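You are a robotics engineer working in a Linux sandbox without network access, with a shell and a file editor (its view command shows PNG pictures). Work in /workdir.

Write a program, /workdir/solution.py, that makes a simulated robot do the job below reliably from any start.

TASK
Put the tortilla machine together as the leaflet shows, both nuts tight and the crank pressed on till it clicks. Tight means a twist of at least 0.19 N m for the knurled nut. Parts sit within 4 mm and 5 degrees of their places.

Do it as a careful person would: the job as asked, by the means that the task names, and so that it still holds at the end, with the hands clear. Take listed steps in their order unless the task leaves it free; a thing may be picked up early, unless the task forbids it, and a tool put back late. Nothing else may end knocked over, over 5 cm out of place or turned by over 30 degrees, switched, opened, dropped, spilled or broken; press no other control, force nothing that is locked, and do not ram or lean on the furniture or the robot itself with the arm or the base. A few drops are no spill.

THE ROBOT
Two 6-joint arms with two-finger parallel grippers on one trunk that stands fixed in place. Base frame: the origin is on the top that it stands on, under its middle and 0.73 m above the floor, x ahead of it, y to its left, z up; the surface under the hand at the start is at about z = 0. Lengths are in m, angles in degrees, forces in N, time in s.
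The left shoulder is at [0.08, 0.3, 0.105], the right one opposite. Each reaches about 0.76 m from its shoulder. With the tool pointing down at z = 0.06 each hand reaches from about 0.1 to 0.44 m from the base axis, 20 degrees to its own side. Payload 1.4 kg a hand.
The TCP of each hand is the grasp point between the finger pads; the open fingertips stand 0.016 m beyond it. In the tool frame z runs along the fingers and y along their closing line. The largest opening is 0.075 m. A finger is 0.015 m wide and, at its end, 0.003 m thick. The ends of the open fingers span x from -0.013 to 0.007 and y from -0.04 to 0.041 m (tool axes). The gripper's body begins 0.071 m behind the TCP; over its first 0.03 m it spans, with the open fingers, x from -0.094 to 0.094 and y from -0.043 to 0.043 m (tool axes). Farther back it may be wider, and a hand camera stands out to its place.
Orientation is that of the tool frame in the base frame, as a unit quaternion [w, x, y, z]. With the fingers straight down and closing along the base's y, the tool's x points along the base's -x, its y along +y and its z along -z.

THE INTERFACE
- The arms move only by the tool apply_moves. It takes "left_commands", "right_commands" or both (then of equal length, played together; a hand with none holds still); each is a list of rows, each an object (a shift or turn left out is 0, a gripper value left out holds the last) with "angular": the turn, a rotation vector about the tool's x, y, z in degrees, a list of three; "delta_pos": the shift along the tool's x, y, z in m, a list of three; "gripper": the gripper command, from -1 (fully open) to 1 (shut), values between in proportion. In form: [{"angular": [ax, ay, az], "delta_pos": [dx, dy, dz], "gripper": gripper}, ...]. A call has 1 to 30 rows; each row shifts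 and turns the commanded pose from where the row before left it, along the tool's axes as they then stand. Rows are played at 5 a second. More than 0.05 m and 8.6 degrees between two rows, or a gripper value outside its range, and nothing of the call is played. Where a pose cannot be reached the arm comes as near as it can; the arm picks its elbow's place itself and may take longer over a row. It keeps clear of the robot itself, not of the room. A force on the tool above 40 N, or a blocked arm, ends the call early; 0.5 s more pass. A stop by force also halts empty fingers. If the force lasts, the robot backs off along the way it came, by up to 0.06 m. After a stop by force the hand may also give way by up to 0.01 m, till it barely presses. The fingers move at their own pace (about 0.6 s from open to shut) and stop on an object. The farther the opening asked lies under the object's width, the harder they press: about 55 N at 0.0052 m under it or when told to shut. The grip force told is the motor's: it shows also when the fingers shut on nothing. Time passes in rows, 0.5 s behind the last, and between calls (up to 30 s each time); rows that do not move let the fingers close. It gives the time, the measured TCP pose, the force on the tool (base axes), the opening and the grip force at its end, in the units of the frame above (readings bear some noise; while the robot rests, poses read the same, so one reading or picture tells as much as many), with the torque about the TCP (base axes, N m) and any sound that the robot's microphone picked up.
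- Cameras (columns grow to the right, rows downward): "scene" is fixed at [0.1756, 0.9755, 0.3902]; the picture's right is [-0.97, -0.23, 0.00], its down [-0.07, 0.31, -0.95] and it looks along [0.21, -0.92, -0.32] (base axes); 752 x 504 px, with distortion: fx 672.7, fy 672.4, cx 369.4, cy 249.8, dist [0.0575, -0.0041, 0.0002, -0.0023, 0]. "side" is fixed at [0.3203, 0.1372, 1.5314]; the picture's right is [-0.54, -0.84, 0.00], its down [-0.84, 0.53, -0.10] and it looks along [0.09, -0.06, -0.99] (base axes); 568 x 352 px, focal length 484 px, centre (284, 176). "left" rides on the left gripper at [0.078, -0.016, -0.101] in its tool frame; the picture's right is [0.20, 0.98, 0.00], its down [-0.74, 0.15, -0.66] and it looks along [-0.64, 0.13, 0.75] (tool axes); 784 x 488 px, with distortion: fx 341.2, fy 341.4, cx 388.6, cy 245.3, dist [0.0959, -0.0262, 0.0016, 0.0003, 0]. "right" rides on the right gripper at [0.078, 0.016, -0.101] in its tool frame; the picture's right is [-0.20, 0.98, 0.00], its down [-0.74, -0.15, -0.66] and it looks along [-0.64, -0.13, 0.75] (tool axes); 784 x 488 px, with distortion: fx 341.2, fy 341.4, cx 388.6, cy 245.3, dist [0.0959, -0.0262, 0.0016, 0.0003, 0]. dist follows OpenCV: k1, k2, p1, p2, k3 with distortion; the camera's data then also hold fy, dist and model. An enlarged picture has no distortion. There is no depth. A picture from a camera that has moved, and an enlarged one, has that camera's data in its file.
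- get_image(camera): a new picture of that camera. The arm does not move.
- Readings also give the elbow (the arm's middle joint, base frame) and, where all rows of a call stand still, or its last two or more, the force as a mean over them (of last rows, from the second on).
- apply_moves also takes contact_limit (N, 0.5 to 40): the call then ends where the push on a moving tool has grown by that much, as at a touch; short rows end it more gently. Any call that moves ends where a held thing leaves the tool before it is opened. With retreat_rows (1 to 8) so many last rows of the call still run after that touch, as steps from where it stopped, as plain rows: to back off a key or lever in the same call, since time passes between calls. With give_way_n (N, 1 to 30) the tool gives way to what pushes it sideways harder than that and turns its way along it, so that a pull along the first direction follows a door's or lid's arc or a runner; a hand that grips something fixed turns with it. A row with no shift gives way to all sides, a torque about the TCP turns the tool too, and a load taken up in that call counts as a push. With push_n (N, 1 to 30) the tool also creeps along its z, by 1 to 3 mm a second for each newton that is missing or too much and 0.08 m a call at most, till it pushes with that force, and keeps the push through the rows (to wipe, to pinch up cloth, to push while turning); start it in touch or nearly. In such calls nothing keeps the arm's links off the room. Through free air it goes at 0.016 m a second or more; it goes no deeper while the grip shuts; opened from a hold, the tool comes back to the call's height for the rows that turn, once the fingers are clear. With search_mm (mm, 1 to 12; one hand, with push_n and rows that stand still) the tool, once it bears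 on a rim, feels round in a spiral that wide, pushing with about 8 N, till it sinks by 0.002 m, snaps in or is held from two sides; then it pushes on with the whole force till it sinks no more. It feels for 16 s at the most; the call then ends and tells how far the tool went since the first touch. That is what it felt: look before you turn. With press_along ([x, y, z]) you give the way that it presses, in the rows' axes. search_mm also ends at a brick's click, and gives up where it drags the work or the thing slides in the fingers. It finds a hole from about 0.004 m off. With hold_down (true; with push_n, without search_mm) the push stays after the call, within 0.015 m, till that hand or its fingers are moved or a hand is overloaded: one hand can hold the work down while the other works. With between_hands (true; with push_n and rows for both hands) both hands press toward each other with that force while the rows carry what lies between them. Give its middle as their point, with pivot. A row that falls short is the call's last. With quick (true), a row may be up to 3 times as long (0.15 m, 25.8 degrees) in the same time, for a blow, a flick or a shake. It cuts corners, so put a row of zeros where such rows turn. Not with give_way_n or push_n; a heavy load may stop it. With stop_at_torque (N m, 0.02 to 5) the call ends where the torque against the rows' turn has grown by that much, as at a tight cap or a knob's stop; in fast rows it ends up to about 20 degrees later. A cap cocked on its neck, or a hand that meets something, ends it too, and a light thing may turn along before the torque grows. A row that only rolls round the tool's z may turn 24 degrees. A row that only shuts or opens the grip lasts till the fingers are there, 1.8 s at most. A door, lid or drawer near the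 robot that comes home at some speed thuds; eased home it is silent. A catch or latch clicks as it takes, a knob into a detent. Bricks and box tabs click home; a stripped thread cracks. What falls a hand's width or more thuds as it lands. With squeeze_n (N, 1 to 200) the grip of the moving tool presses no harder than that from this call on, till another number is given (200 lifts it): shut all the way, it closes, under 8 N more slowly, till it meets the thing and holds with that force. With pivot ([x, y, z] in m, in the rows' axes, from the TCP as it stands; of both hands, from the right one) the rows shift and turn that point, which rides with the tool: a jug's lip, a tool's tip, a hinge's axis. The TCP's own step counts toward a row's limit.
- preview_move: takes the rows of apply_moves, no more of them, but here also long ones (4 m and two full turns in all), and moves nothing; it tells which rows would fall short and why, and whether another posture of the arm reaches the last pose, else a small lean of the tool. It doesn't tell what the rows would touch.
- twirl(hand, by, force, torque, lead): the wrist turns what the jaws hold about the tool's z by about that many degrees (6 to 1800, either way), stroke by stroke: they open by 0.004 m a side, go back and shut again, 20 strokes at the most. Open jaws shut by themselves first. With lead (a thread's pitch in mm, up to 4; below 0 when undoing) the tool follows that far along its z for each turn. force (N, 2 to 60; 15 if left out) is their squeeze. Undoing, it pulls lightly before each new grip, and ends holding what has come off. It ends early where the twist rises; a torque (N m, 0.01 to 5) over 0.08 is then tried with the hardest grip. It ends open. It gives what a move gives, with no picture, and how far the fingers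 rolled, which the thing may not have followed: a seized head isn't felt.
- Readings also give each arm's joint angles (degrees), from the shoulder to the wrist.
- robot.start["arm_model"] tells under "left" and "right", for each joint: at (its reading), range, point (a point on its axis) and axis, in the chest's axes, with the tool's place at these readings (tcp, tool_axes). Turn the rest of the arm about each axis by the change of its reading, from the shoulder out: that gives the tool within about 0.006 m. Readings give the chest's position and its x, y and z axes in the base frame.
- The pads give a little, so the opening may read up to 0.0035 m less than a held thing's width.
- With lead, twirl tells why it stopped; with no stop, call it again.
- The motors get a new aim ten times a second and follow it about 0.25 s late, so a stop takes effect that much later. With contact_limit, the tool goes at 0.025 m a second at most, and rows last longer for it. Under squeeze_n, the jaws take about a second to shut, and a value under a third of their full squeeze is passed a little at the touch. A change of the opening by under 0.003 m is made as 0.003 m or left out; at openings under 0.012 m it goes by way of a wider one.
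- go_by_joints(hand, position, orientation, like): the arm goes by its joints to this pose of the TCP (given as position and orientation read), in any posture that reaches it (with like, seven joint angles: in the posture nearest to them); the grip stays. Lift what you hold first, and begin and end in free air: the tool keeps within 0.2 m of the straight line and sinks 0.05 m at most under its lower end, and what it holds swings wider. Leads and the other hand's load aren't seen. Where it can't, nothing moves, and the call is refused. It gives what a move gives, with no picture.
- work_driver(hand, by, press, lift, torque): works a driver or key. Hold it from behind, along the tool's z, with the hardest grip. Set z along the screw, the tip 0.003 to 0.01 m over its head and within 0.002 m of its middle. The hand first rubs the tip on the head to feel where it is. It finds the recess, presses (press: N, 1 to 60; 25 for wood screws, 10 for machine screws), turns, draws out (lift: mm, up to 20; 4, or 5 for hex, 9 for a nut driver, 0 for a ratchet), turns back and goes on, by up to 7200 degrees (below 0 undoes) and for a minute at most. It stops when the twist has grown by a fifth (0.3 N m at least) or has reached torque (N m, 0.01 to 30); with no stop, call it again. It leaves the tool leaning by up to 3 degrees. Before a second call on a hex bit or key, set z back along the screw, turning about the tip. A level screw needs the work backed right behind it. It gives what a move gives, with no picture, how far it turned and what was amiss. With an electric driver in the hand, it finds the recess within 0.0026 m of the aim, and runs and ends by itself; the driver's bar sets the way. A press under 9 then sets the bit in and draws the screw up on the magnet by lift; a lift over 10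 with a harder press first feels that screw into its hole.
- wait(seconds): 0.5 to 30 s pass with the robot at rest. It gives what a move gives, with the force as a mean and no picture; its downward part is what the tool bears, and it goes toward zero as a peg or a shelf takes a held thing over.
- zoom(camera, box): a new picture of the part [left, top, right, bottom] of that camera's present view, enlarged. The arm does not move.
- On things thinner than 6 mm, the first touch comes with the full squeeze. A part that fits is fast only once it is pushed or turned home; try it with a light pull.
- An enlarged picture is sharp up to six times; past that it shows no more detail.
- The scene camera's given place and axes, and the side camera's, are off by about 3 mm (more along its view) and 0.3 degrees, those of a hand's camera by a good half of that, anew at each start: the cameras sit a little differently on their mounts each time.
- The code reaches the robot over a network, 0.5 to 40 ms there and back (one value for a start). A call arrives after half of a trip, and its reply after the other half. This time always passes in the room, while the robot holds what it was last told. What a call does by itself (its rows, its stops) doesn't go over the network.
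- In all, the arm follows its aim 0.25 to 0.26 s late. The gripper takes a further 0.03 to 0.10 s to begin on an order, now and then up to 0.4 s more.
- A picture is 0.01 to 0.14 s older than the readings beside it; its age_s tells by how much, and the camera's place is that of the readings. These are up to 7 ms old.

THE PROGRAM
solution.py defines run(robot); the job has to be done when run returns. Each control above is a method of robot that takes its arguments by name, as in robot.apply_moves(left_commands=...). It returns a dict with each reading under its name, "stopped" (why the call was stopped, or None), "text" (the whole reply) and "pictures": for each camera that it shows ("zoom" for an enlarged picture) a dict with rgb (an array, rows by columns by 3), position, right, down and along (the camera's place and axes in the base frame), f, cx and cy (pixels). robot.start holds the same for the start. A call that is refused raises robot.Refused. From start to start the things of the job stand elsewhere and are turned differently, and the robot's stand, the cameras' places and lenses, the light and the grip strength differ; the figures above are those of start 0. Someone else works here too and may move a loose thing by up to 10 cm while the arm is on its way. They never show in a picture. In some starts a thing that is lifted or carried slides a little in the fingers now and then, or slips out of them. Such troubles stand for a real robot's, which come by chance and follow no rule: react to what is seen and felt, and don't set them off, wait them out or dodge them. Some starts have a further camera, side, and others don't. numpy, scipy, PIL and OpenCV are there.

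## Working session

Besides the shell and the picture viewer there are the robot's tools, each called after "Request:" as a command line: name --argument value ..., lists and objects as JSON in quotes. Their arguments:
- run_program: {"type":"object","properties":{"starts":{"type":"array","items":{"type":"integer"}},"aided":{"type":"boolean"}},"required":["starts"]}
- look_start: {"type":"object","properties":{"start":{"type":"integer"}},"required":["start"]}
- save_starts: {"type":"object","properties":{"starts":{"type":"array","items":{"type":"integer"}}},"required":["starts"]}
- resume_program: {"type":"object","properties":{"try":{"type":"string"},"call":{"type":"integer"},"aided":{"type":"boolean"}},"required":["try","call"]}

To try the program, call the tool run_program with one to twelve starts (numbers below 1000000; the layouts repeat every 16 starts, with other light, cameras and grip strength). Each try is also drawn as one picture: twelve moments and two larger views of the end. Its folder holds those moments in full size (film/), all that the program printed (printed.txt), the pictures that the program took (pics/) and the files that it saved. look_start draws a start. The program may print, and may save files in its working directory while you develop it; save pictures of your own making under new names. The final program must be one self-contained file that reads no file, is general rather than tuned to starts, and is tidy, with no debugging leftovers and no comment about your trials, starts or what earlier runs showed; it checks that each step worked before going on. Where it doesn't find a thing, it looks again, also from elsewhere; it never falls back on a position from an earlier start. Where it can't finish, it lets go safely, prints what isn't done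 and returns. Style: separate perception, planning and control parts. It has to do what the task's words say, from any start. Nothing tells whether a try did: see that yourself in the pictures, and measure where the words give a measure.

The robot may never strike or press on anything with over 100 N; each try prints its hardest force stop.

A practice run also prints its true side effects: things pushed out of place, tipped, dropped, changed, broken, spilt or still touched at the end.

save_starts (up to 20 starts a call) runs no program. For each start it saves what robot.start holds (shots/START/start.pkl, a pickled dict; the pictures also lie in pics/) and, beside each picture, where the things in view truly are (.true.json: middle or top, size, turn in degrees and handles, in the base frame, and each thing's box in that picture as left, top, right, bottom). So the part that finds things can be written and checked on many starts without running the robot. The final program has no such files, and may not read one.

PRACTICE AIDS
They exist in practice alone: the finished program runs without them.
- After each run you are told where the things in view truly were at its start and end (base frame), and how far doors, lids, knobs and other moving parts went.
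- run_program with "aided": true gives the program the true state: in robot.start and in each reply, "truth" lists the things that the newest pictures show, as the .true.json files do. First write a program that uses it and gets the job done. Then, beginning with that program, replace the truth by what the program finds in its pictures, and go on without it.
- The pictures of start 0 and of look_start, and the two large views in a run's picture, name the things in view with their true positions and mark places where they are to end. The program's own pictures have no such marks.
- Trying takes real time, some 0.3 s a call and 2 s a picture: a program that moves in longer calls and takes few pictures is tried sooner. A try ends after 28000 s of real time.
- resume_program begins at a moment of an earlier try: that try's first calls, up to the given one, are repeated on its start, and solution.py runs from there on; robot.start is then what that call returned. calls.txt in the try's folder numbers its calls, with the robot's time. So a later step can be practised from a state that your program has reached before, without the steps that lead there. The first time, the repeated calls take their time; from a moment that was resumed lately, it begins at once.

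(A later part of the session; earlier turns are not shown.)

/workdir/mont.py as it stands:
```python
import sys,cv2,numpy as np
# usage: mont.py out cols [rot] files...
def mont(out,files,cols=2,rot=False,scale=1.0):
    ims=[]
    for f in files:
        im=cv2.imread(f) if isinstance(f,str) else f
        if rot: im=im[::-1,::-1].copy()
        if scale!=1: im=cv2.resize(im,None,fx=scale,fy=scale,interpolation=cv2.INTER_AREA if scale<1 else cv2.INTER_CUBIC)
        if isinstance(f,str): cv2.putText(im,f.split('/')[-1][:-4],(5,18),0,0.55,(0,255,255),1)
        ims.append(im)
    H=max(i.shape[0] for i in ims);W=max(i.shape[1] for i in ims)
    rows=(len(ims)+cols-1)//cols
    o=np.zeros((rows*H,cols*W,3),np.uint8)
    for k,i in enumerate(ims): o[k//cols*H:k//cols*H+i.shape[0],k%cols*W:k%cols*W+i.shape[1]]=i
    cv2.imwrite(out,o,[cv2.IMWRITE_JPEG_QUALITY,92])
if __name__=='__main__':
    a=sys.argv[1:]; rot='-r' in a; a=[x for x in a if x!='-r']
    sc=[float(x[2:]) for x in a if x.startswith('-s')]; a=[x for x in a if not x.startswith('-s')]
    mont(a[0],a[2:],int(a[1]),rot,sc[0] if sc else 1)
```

View /workdir/v/a.jpg

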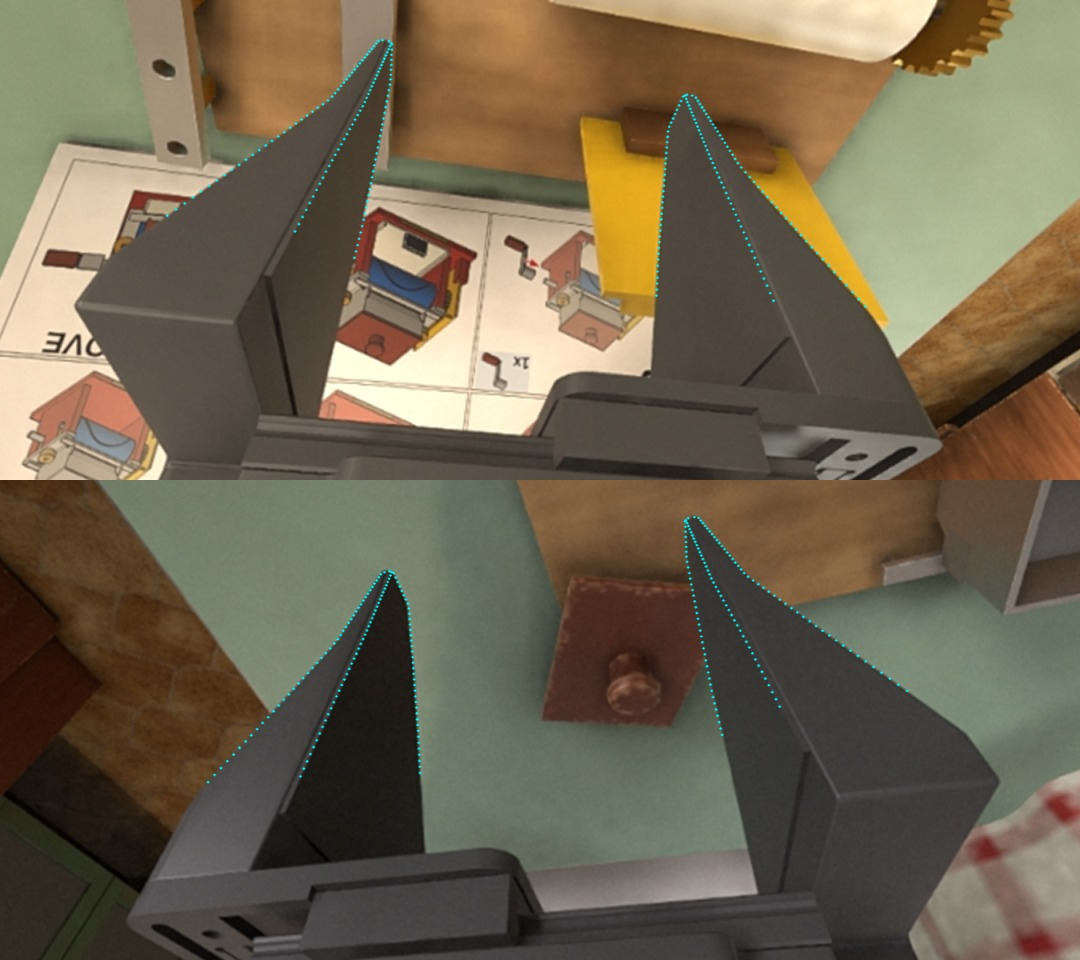

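```bash
cd /workdir && ls -la && cat src/a_geom.py
```

```text
total 96
drwxr-xr-x  9 agent agent 4096 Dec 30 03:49 .
drwxr-xr-x 22 root  root  4096 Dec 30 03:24 ..
drwxr-xr-x  2 agent agent 4096 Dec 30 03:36 __pycache__
-rw-r--r--  1 agent agent 6135 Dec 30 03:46 dv.py
-rw-r--r--  1 agent agent  718 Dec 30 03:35 kin0.py
-rw-r--r--  1 agent agent 4311 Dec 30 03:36 lib0.py
-rw-r--r--  1 agent agent 1553 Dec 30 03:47 m_frame.py
-rw-r--r--  1 agent agent 1196 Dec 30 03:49 m_grip.py
-rw-r--r--  1 agent agent 1014 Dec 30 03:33 mont.py
drwxr-xr-x  2 agent agent 4096 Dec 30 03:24 pics
drwxr-xr-x 10 agent agent 4096 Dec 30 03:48 runs
-rw-r--r--  1 agent agent  514 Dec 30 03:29 sheet.py
drwxr-xr-x 18 agent agent 4096 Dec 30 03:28 shots
-rw-r--r--  1 agent agent 1590 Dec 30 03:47 solution.py
drwxr-xr-x  2 agent agent 4096 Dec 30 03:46 src
drwxr-xr-x  3 agent agent 4096 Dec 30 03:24 start0
-rw-r--r--  1 agent agent  913 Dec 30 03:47 t1.py
-rw-r--r--  1 agent agent 1640 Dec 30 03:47 t2.py
-rw-r--r--  1 agent agent 1762 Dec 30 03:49 t3.py
-rw-r--r--  1 agent agent  867 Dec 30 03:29 tab.py
drwxr-xr-x  2 agent agent 4096 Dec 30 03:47 v
"""Assembles the tortilla machine.

The arms' readings are some millimetres and degrees off, so every grasp and every
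fit is steered by the hand cameras: solid models of the parts and of the frame are
matched to the edges in the pictures, and the hand is moved by what is left over.
"""
import itertools

import cv2
import numpy as np
from scipy.spatial import ConvexHull
from scipy.spatial.transform import Rotation

MM = 0.001
HANDS = ("left", "right")
EX, EY, EZ = np.eye(3)


# =============================================================================
# Geometry: poses and solids
# =============================================================================

def unit(v):
    v = np.asarray(v, float)
    return v / (np.linalg.norm(v, axis=-1, keepdims=True) + 1e-12)


def pose(position=(0, 0, 0), rotation=None):
    out = np.eye(4)
    out[:3, 3] = position
    if rotation is not None:
        out[:3, :3] = rotation
    return out


def shift(x=0.0, y=0.0, z=0.0):
    return pose((x, y, z))


def turn(x=0.0, y=0.0, z=0.0):
    """The pose that turns by a rotation vector given in degrees."""
    return pose(rotation=cv2.Rodrigues(np.radians([x, y, z]))[0])


def inverse(t):
    return pose(-t[:3, :3].T @ t[:3, 3], t[:3, :3].T)


def carry(t, points):
    return np.asarray(points) @ t[:3, :3].T + t[:3, 3]


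def from_twist(twist):
    """Pose from three shifts (m) and a rotation vector (rad)."""
    return pose(twist[:3], cv2.Rodrigues(np.array(twist[3:], float))[0])


def to_twist(t):
    return np.r_[t[:3, 3], Rotation.from_matrix(t[:3, :3]).as_rotvec()]


def gap(a, b):
    """Distance (m) and angle (degrees) between two poses."""
    twist = to_twist(inverse(a) @ b)
    return np.linalg.norm(twist[:3]), np.degrees(np.linalg.norm(twist[3:]))


def blend(a, b, share):
    out = a @ from_twist(np.r_[0, 0, 0, to_twist(inverse(a) @ b)[3:] * share])
    out[:3, 3] = a[:3, 3] + share * (b[:3, 3] - a[:3, 3])
    return out


def heading(t):
    return np.degrees(np.arctan2(t[1, 0], t[0, 0]))


def spread(*sigmas):
    """Covariance of a twist from three lengths (mm) and three angles (degrees)."""
    return np.diag(np.r_[np.array(sigmas[:3]) * MM, np.radians(sigmas[3:])] ** 2)


def adjoint(t):
    """Maps a twist in the axes of t to the same motion in the outer axes."""
    rot, (x, y, z) = t[:3, :3], t[:3, 3]
    out = np.zeros((6, 6))
    out[:3, :3] = out[3:, 3:] = rot
    out[:3, 3:] = np.array([[0, -z, y], [z, 0, -x], [-y, x, 0]]) @ rot
    return out


class Solid:
    """A convex solid, given by its corners in millimetres."""

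    def __init__(self, corners, tone=None, outline=True):
        self.corners = np.asarray(corners, float) * MM
        self.tone = tone
        self.outline = outline
        hull = ConvexHull(self.corners)
        _, first, face = np.unique(np.round(hull.equations * [1, 1, 1, 10], 4) + 0.0, axis=0,
                                   return_index=True, return_inverse=True)
        self.planes = hull.equations[first]
        self.edges = [(*np.delete(hull.simplices[i], k), face[i], face[j])
                      for i, near in enumerate(hull.neighbors) for k, j in enumerate(near)
                      if i < j and hull.equations[i, :3] @ hull.equations[j, :3] < 0.9999]


def box(xs, ys, zs, *tone, **options):
    return Solid(list(itertools.product(xs, ys, zs)), *tone, **options)


def tapered(layers, *tone, **options):
    """The hull of level rectangles, each given as (xs, ys, z)."""
    return Solid([(x, y, z) for xs, ys, z in layers for x in xs for y in ys], *tone, **options)


def circle(axis, centre, radius, level, sides):
    angles = np.arange(sides) * 2 * np.pi / sides
    flat = np.c_[np.cos(angles), np.sin(angles)] * radius + centre
    return np.insert(flat, axis, level, axis=1)


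def turned(axis, profile, *tone, centre=(0, 0), sides=24, **options):
    """A solid of revolution; its profile lists (level along the axis, radius)."""
    return Solid(np.vstack([circle(axis, centre, r, level, sides) for level, r in profile]), *tone, **options)


class Shape:
    """Solids and the rims of their holes, with points sampled along all edges."""

    CREASE = np.cos(np.radians(28))

    def __init__(self, solids, holes=(), spacing=2.5 * MM):
        self.solids = solids
        self.planes = np.vstack([s.planes for s in solids])
        self.starts = np.cumsum([0] + [len(s.planes) for s in solids[:-1]])
        self.corners = np.vstack([s.corners for s in solids])
        self.centre = (self.corners.min(0) + self.corners.max(0)) / 2
        self.radius = np.linalg.norm(self.corners - self.centre, axis=1).max()
        ends, normals, owner, nodes = [], [], [], []
        for k, solid in enumerate(solids):
            base = sum(map(len, nodes))
            nodes.append(solid.corners)
            for i, j, f, g in solid.edges if solid.outline else ():
                ends.append((base + i, base + j))
                normals.append(solid.planes[[f, g], :3])
                owner.append(k)
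        for axis, centre, radius, level, facing in holes:
            base = sum(map(len, nodes))
            nodes.append(circle(axis, centre, radius, level, 24) * MM)
            for i in range(24):
                ends.append((base + i, base + (i + 1) % 24))
                normals.append(np.eye(3)[[axis, axis]] * facing)
                owner.append(-1)
        self.nodes = np.vstack(nodes)
        self._sample(np.array(ends, int).reshape(-1, 2), np.array(normals).reshape(-1, 2, 3),
                     np.array(owner, int), spacing)

    def _sample(self, ends, normals, owner, spacing):
        length = np.linalg.norm(self.nodes[ends[:, 1]] - self.nodes[ends[:, 0]], axis=1)
        count = np.maximum(np.round(length / spacing), 1).astype(int)
        edge = np.repeat(np.arange(len(ends)), count)
        share = (np.arange(len(edge)) - np.repeat(np.cumsum(count) - count, count) + 0.5) / count[edge]
        a, b = self.nodes[ends[edge, 0]], self.nodes[ends[edge, 1]]
        points = a + share[:, None] * (b - a)
        n1, n2 = normals[edge, 0], normals[edge, 1]
        cosine = np.sum(n1 * n2, axis=1, keepdims=True)
        past1, past2 = unit(n2 - cosine * n1), unit(n1 - cosine * n2)
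        probe = 0.15 * MM
        beside1 = self.depth(points + probe * (past1 - 0.3 * n1)) > 0
        beside2 = self.depth(points + probe * (past2 - 0.3 * n2)) > 0
        outside = self.depth(points + probe * unit(n1 + n2)) > 0
        hole = owner[edge] < 0
        crease = cosine[:, 0] < self.CREASE
        free = ~outside & ~(crease & (beside1 | beside2))
        nook = crease & outside & (beside1 ^ beside2)
        keep = hole | free | nook
        self.points, self.along = points[keep], unit(b - a)[keep]
        self.normal1, self.normal2 = n1[keep], n2[keep]
        self.sharp, self.nook = (crease | hole)[keep], (nook & ~hole)[keep]
        self.owner, self.edge = owner[edge][keep], edge[keep]
        self.ends, self.share = ends[edge][keep], share[keep]
        self.length = (length / count)[edge][keep]

    def depth(self, points):
        """How deep points lie inside the shape; outside, about minus their distance."""
        heights = points @ self.planes[:, :3].T + self.planes[:, 3]
        return -np.maximum.reduceat(heights, self.starts, axis=1).min(axis=1)

    def hides(self, eye, points, grow=-0.12 * MM):
        """Which points the shape hides from the eye, all in its own axes."""
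        rays = points - eye
        reach = np.clip(rays @ (self.centre - eye) / np.sum(rays * rays, axis=1), 0, 1)
        near = np.linalg.norm(eye + reach[:, None] * rays - self.centre, axis=1) < self.radius + abs(grow)
        hidden = np.zeros(len(points), bool)
        if near.any():
            rate = rays[near] @ self.planes[:, :3].T
            rate[np.abs(rate) < 1e-12] = 1e-12
            meet = (grow - self.planes[:, 3] - self.planes[:, :3] @ eye) / rate
            enter = np.maximum.reduceat(np.where(rate < 0, meet, 0.0), self.starts, axis=1)
            leave = np.minimum.reduceat(np.where(rate > 0, meet, 1.0), self.starts, axis=1)
            hidden[near] = (np.maximum(enter, 0.0) < np.minimum(leave, 1.0)).any(axis=1)
        return hidden
```

```bash
cd /workdir && cat dv.py && cat m_frame.py && cat lib0.py
```

```text
"""dev vision helpers (model measuring)"""
import sys,pickle,json
exec(open('/workdir/src/a_geom.py').read())
np.set_printoptions(precision=3,suppress=True,linewidth=170)
class View:
    def __init__(s,pic):
        rgb=pic['rgb']; s.h,s.w=rgb.shape[:2]
        s.K=np.array([[pic['f'],0,pic['cx']-.5],[0,pic.get('fy',pic['f']),pic['cy']-.5],[0,0,1]])
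        if 'dist' in pic:
            m=cv2.initUndistortRectifyMap(s.K,np.array(pic['dist'],float),None,s.K,(s.w,s.h),cv2.CV_32FC1)
            rgb=cv2.remap(rgb,m[0],m[1],cv2.INTER_CUBIC)
            s.valid=(m[0]>2)&(m[0]<s.w-3)&(m[1]>2)&(m[1]<s.h-3)
        else:
            s.valid=np.zeros((s.h,s.w),bool); s.valid[3:-3,3:-3]=True
        s.rgb=rgb
        lab=cv2.cvtColor(rgb.astype(np.float32)/255,cv2.COLOR_RGB2Lab)
        s.lab=cv2.GaussianBlur(lab,(0,0),0.7)
        R=np.c_[pic['right'],pic['down'],pic['along']]; u,_,vt=np.linalg.svd(R)
        s.read=pose(pic['position'],u@vt)
    def px(s,P):
        z=np.maximum(P[:,2:],1e-3)
        return P[:,:2]/z*[s.K[0,0],s.K[1,1]]+s.K[:2,2]
    def inside(s,uv):
        i=np.round(uv).astype(int); ok=(i[:,0]>=0)&(i[:,0]<s.w)&(i[:,1]>=0)&(i[:,1]<s.h)
        ok[ok]=s.valid[i[ok,1],i[ok,0]]; return ok
def visible(view,shape,T,others=()):
    eye=inverse(T)[:3,3]; d=eye-shape.points
    f1=np.sum(d*shape.normal1,1)>0; f2=np.sum(d*shape.normal2,1)>0
    idx=np.flatnonzero(np.where(shape.sharp,f1|f2,f1^f2))
    P=carry(T,shape.points[idx]); ok=(P[:,2]>0.02)&view.inside(view.px(P)); idx=idx[ok]
    idx=idx[~shape.hides(eye,shape.points[idx])]
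    for sh,To,grow in others:
        M=inverse(To); idx=idx[~sh.hides(M[:3,3],carry(M@T,shape.points[idx]),grow)]
    return idx
def measure(view,shape,T,idx,L):
    P=carry(T,shape.points[idx]); uv=view.px(P)
    t=unit(view.px(P+1e-4*shape.along[idx]@T[:3,:3].T)-uv); n=np.c_[-t[:,1],t[:,0]]
    s=np.arange(-L-1,L+2)
    acc=0
    for o in (-1.5,0,1.5):
        g=(uv[:,None]+o*t[:,None]+s[None,:,None]*n[:,None]).astype(np.float32)
        acc=acc+cv2.remap(view.lab,g[...,0],g[...,1],cv2.INTER_LINEAR,borderMode=cv2.BORDER_REPLICATE)/3
    E=np.linalg.norm(acc[:,2:]-acc[:,:-2],axis=2)/2
    f=view.K[0,0]; z=P[:,2]
    G=np.c_[n*f/z[:,None],-f*np.sum(n*P[:,:2],1)/z**2]@T[:3,:3]
    return E,G,uv,n
def peaks(E,thr=0.8):
    L=(E.shape[1]-1)//2
    a,b,c=E[:,:-2],E[:,1:-1],E[:,2:]
    pk=(b>a)&(b>=c)&(b>thr)
    off=np.arange(-L+1,L)+0.5*(a-c)/np.minimum(a-2*b+c,-1e-6)*pk
    return off,np.where(pk,np.minimum(b/3,1.5)**1.5,0)
def assign(off,st,pred,sig):
    w=st*np.exp(-0.5*((off-pred[:,None])/sig)**2); W=w.sum(1)
    k=w.argmax(1); tgt=off[np.arange(len(k)),k] if sig<1.6 else (w*off).sum(1)/(W+1e-9)
    return tgt,W/(W+0.15)
def fit(view,shape,T,cov,Ls=(24,12,6,4),others=(),rng=np.random.default_rng(0),search=True):
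    T0=T.copy(); info=np.linalg.inv(cov)
    for it,L in enumerate(Ls):
        idx=visible(view,shape,T,others)
        if len(idx)<10: return T,0
        E,G,uv,n=measure(view,shape,T,idx,L); J=np.c_[G,np.cross(shape.points[idx],G)]
        d0=to_twist(inverse(T0)@T); d=np.zeros(6)
        if search and L>8:
            S=np.minimum(E/3,1); S=S-S.mean(1,keepdims=True)
            C=np.linalg.inv(info+J.T@J/len(J)/(L/4)**2); sub=np.arange(0,len(J),max(1,len(J)//300))
            for r in range(6):
                Sb=cv2.GaussianBlur(S,(0,1),max(0.7,L/10*0.7**r),sigmaY=0.01)
                D=rng.multivariate_normal(d,C,1500); D[0]=d
                k=np.round(D@J[sub].T).astype(int)+L; sc=np.where((k>=0)&(k<=2*L),Sb[sub,np.clip(k,0,2*L)],0).mean(1)
                o=np.argsort(-sc)[:40]; d=D[o[0]]; C=np.cov((D[o]).T)*0.8+C*0.05
        off,st=peaks(E)
        for sig in np.geomspace(max(L/6,1.5),max(L/12,0.8),6):
            tgt,w=assign(off,st,J@d,sig); w=w/(sig*sig*4)
            d=np.linalg.solve(J.T@(J*w[:,None])+info,J.T@(w*tgt)-info@d0)
        T=T@from_twist(d)
    tgt,w=assign(off,st,J@d,1.0)
    return T,w.mean()
def draw(view,items,scale=1,others=(),rot=True,crop=None):
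    im=cv2.resize(view.rgb[:,:,::-1],None,fx=scale,fy=scale,interpolation=cv2.INTER_CUBIC)
    for shape,T in items:
        idx=visible(view,shape,T,others); uv=(view.px(carry(T,shape.points[idx]))+.5)*scale-.5
        for p in uv: cv2.circle(im,(int(p[0]*8),int(p[1]*8)),8,(255,255,0),-1,cv2.LINE_AA,3)
    return im[::-1,::-1].copy() if rot else im
def bundle(make,par,free,views,Ts,others=None,Ls=(8,5,3,3),pcov=None,psig=3.0):
    """joint fit of model parameters (mm) and one pose per view"""
    par=dict(par); p0=dict(par); Ts=list(Ts); others=others or [()]*len(views)
    for L in Ls:
        sh=make(par); dP=[]
        for k in free:
            q=dict(par); q[k]+=0.02; dn=(make(q).nodes-sh.nodes)/0.02
            dP.append(dn[sh.ends[:,0]]*(1-sh.share[:,None])+dn[sh.ends[:,1]]*sh.share[:,None])
        dP=np.array(dP); nf=len(free); N=nf+6*len(views); data=[]
        for v,T,o in zip(views,Ts,others):
            idx=visible(v,sh,T,o)
            if len(idx)<5: data.append(None); continue
            E,G,uv,n=measure(v,sh,T,idx,L)
            data.append((np.c_[np.einsum('knj,nj->nk',dP[:,idx],G),G,np.cross(sh.points[idx],G)],peaks(E)))
        x=np.zeros(N)
        for sig in np.geomspace(max(L/2.5,1.2),max(L/6,0.8),6):
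            H=np.zeros((N,N));g=np.zeros(N);q=[]
            H[:nf,:nf]+=np.eye(nf)/psig**2; g[:nf]+=np.array([p0[k]-par[k] for k in free])/psig**2
            for i,dt in enumerate(data):
                ii=np.r_[0:nf,nf+6*i:nf+6*i+6]; H[np.ix_(ii[nf:],ii[nf:])]+=np.linalg.inv(spread(5,5,5,2,2,2) if pcov is None else pcov)
                if dt is None: q.append(0); continue
                J,(off,st)=dt; tgt,w=assign(off,st,J@x[ii],sig); q.append(w.mean()); w=w/(sig*sig)
                H[np.ix_(ii,ii)]+=J.T@(J*w[:,None]); g[ii]+=J.T@(w*tgt)
            x=np.linalg.solve(H,g)
        for j,k in enumerate(free): par[k]+=x[j]
        Ts=[T@from_twist(x[nf+6*i:nf+6*i+6]) for i,T in enumerate(Ts)]
    sd=np.sqrt(np.diag(np.linalg.inv(H)))
    print(' '.join(f"{k}={par[k]:.2f}({sd[j]:.2f})" for j,k in enumerate(free))); print('q',np.round(q,2))
    return par,Ts
from mont import mont
from dv import *
def frame(p):
    g=type('P',(),p); c=g.c
    S=[box((-g.bx,g.bx),(g.by0,g.by1),(0,g.bz))]
    for s in (-1,1):
        y0,y1=sorted((s*g.wi,s*g.wo))
        S.append(box((-g.wx,g.wx),(y0,y1),(g.bz,g.sz)))
        for x0,x1 in ((-g.wx,-g.s1),(-g.s0,g.s0),(g.s1,g.wx)):
            S.append(tapered([((x0,x1),(y0,y1),g.sz),((x0,x1),(y0,y1),g.wz-g.cz),((x0+c,x1-c),(y0+c,y1-c),g.wz)]))
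        S.append(turned(2,[(g.wz,g.sr),(g.tz-1,g.sr),(g.tz,g.sr-0.8)],centre=(0,s*(g.wi+g.wo)/2)))
        for xs,ys in (((g.px1,g.px2),(g.py0,g.py3)),((g.px0,g.px1),(g.py0,g.py1)),((g.px0,g.px1),(g.py2,g.py3))):
            xs=np.sort(s*np.array(xs)); ys=np.array(ys); e=np.array([g.pc,-g.pc]); ex=e*(np.abs(xs)!=g.px1)
            S.append(tapered([(xs,ys,g.bz),(xs,ys,g.pz-g.pcz),(xs+ex,ys+e,g.pz)]))
    S.append(box((g.kx0,g.kx1),(-g.ky,g.ky),(g.bz,g.kz)))
    return Shape(S)
par=dict(bx=75,by0=-79,by1=105,bz=10,wi=61,wo=73,wx=52,sz=76,s0=18,s1=30,wz=103,c=2,cz=2,sr=3,tz=123,px0=47,px1=54,px2=59,py0=88,py1=92,py2=97,py3=101,pz=50,kx0=62,kx1=68,ky=50,kz=22)
if __name__=='__main__':
    P=pickle.load(open('runs/007_start8/pics.pkl','rb'))
    V=[View(p[2]) for p in P]; W=shift(0.325,0.032,0); sh=frame(par)
    Ts=[];ims=[]
    for v in V:
        T0=inverse(v.read)@W; A=adjoint(inverse(T0))
        T,q=fit(v,sh,T0,A@spread(10,10,10,4,4,4)@A.T,Ls=(40,24,12,6)); Ts.append(T); print(q,gap(inverse(T),inverse(T0)))
        ims.append(draw(v,[(sh,T)])[150:,150:650])
    pickle.dump(Ts,open('v/fr_Ts.pkl','wb'))
    mont('v/a.jpg',ims[:12],3)
import numpy as np, pickle, os
from scipy.spatial.transform import Rotation as Rot
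np.set_printoptions(precision=4,suppress=True,linewidth=160)
def qR(q): return Rot.from_quat([q[1],q[2],q[3],q[0]]).as_matrix()
DOWN=np.diag([-1.,1,-1])
def rv(v): return Rot.from_rotvec(np.radians(v)).as_matrix()
def Rz(a): return rv([0,0,a])
def Ry(a): return rv([0,a,0])
def Rx(a): return rv([a,0,0])
def logR(R): return np.degrees(Rot.from_matrix(R).as_rotvec())
def rows_between(p0,R0,p1,R1,step=0.03,astep=7,nmin=1):
    w=logR(R0.T@R1); d=np.asarray(p1)-p0
    n=max(nmin,int(np.ceil(np.linalg.norm(d)/step)),int(np.ceil(np.linalg.norm(w)/astep)))
    rows=[];R=R0
    for i in range(n):
        rows.append({'delta_pos':(R.T@d/n).tolist(),'angular':(w/n).tolist()})
        R=R@rv(w/n)
    return rows
class Bot:
    def __init__(s,robot):
        s.r=robot; s.last=robot.start; s.log=[]
    def pose(s,h): return np.array(s.last[h+'_position']),qR(s.last[h+'_orientation'])
    def call(s,name,**k):
        r=getattr(s.r,name)(**k)
        if 'left_position' in r: s.last=r
        s.log.append((name,k,{a:b for a,b in r.items() if a!='pictures'}))
        return r
    def goto(s,h,p,R,p0=None,R0=None,step=0.03,astep=7,**k):
        if p0 is None: p0,R0=s.pose(h)
        rows=rows_between(p0,R0,p,R,step,astep)
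        for i in range(0,len(rows),30):
            r=s.call('apply_moves',**{h+'_commands':rows[i:i+30]},**k)
        q,Q=s.pose(h)
        print(h,'goto',np.array(p),'err',(q-p)*1000,logR(Q@R.T).round(2),'F',r[h+'_contact_force'],r['stopped'],'J',r[h+'_joint angles'])
        return r
def proj(c,P):
    d=np.array(P)-c['position']; x=d@c['right']/(d@c['along']); y=d@c['down']/(d@c['along'])
    r2=x*x+y*y; k=c.get('dist',[0]*5); f=1+k[0]*r2+k[1]*r2*r2
    return c['cx']+c['f']*x*f, c['cy']+c['f']*y*f
def zoom_at(robot,cam,c,P,w):
    u,v=proj(c,P); H,W=c['rgb'].shape[:2]; h=w*H/W
    u=min(max(u,w/2),W-w/2); v=min(max(v,h/2),H-h/2)
    return robot.zoom(camera=cam,box=[int(u-w/2),int(v-h/2),int(u+w/2),int(v+h/2)])['pictures']['zoom']
LIM=np.array([[-148,148],[-88,118],[2,175],[-88,88],[2,178],[-118,118.]])
def ik(h,p,R):
    sg=1 if h=='left' else -1
    W=np.asarray(p)-0.1663*R[:,2]-0.044*R[:,0]-[0.06,0.3*sg,0.105]
    yaw=np.arctan2(W[1],W[0]); Rl=Rz(-np.degrees(yaw))@R
    z=Rl[:,2]; a4=np.arctan2(-z[2],z[0]); s5=np.arcsin(np.clip(z[1],-1,1))
    r=np.hypot(W[0],W[1])-0.02-0.074*np.cos(a4); hh=W[2]+0.074*np.sin(a4)
    L1,L2=0.264,np.hypot(0.245,0.06); D=np.hypot(r,hh)
    c=(L1*L1+D*D-L2*L2)/(2*L1*D)
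    if abs(c)>=1: return None
    q2=np.arctan2(r,hh)-np.arccos(c)
    er,eh=r-L1*np.sin(q2),hh-L1*np.cos(q2)
    a3=np.arctan2(-eh,er)+np.arctan2(0.06,0.245)
    M=(Ry(np.degrees(a4))@Rz(np.degrees(s5))@Ry(90)@np.diag([1,1,1])).T@Rl
    q6=np.arctan2(M[1,0],M[0,0])
    return np.degrees([-sg*yaw,q2,a3-q2+np.pi/2,a4-a3,np.pi/2+sg*s5,-sg*q6])
def margin(h,p,R):
    q=ik(h,p,R)
    if q is None: return -99
    return min((q-LIM[:,0]).min(),(LIM[:,1]-q).min())
CAMP={'left':np.array([0.078,-0.016,-0.101]),'right':np.array([0.078,0.016,-0.101])}
def tool_R(yaw,pitch,roll=0):
    return Rz(yaw)@Ry(-pitch)@DOWN@Rz(roll)
def view_pose(h,target,yaw,pitch,dist,roll=0,off=18):
    R=tool_R(yaw,pitch,roll); sg=1 if h=='left' else -1
    d=np.array([-np.sin(np.radians(off))*0.98,np.sin(np.radians(off))*0.2*sg,np.cos(np.radians(off))])
    return np.array(target)-R@(CAMP[h]+d*dist),R
def safe_move(b,h,p,R,zs=0.24,**k):
    """via a high tilted pose"""
    sg=1 if h=='left' else -1
    p0,R0=b.pose(h)
    def high(p,R):
        d=p[:2]-[0.06,0.3*sg]; yaw=np.degrees(np.arctan2(d[1],d[0])); r=np.clip(np.linalg.norm(d),0.22,0.42)
        return np.array([0.06+r*np.cos(np.radians(yaw)),0.3*sg+r*np.sin(np.radians(yaw)),zs]),tool_R(yaw,35)
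    if np.linalg.norm(p-p0)>0.08:
        b.goto(h,*high(p0,R0)); b.goto(h,*high(p,R))
    return b.goto(h,p,R,**k)
def shots(b,h,target,views,w=260,zmin=0.15,extra=()):
    sg=1 if h=='left' else -1
    for yaw,pitch,dist,roll in views:
        p,R=view_pose(h,target,yaw,pitch,dist,roll)
        if margin(h,p,R)<3 or p[2]<zmin: print('skip',h,yaw,pitch,dist,roll,p,ik(h,p,R)); continue
        safe_move(b,h,p,R)
        c=b.r.get_image(camera=h)['pictures'][h]
        z=zoom_at(b.r,h,c,target,w)
        b.pics.append((h,b.last,c,z))
```

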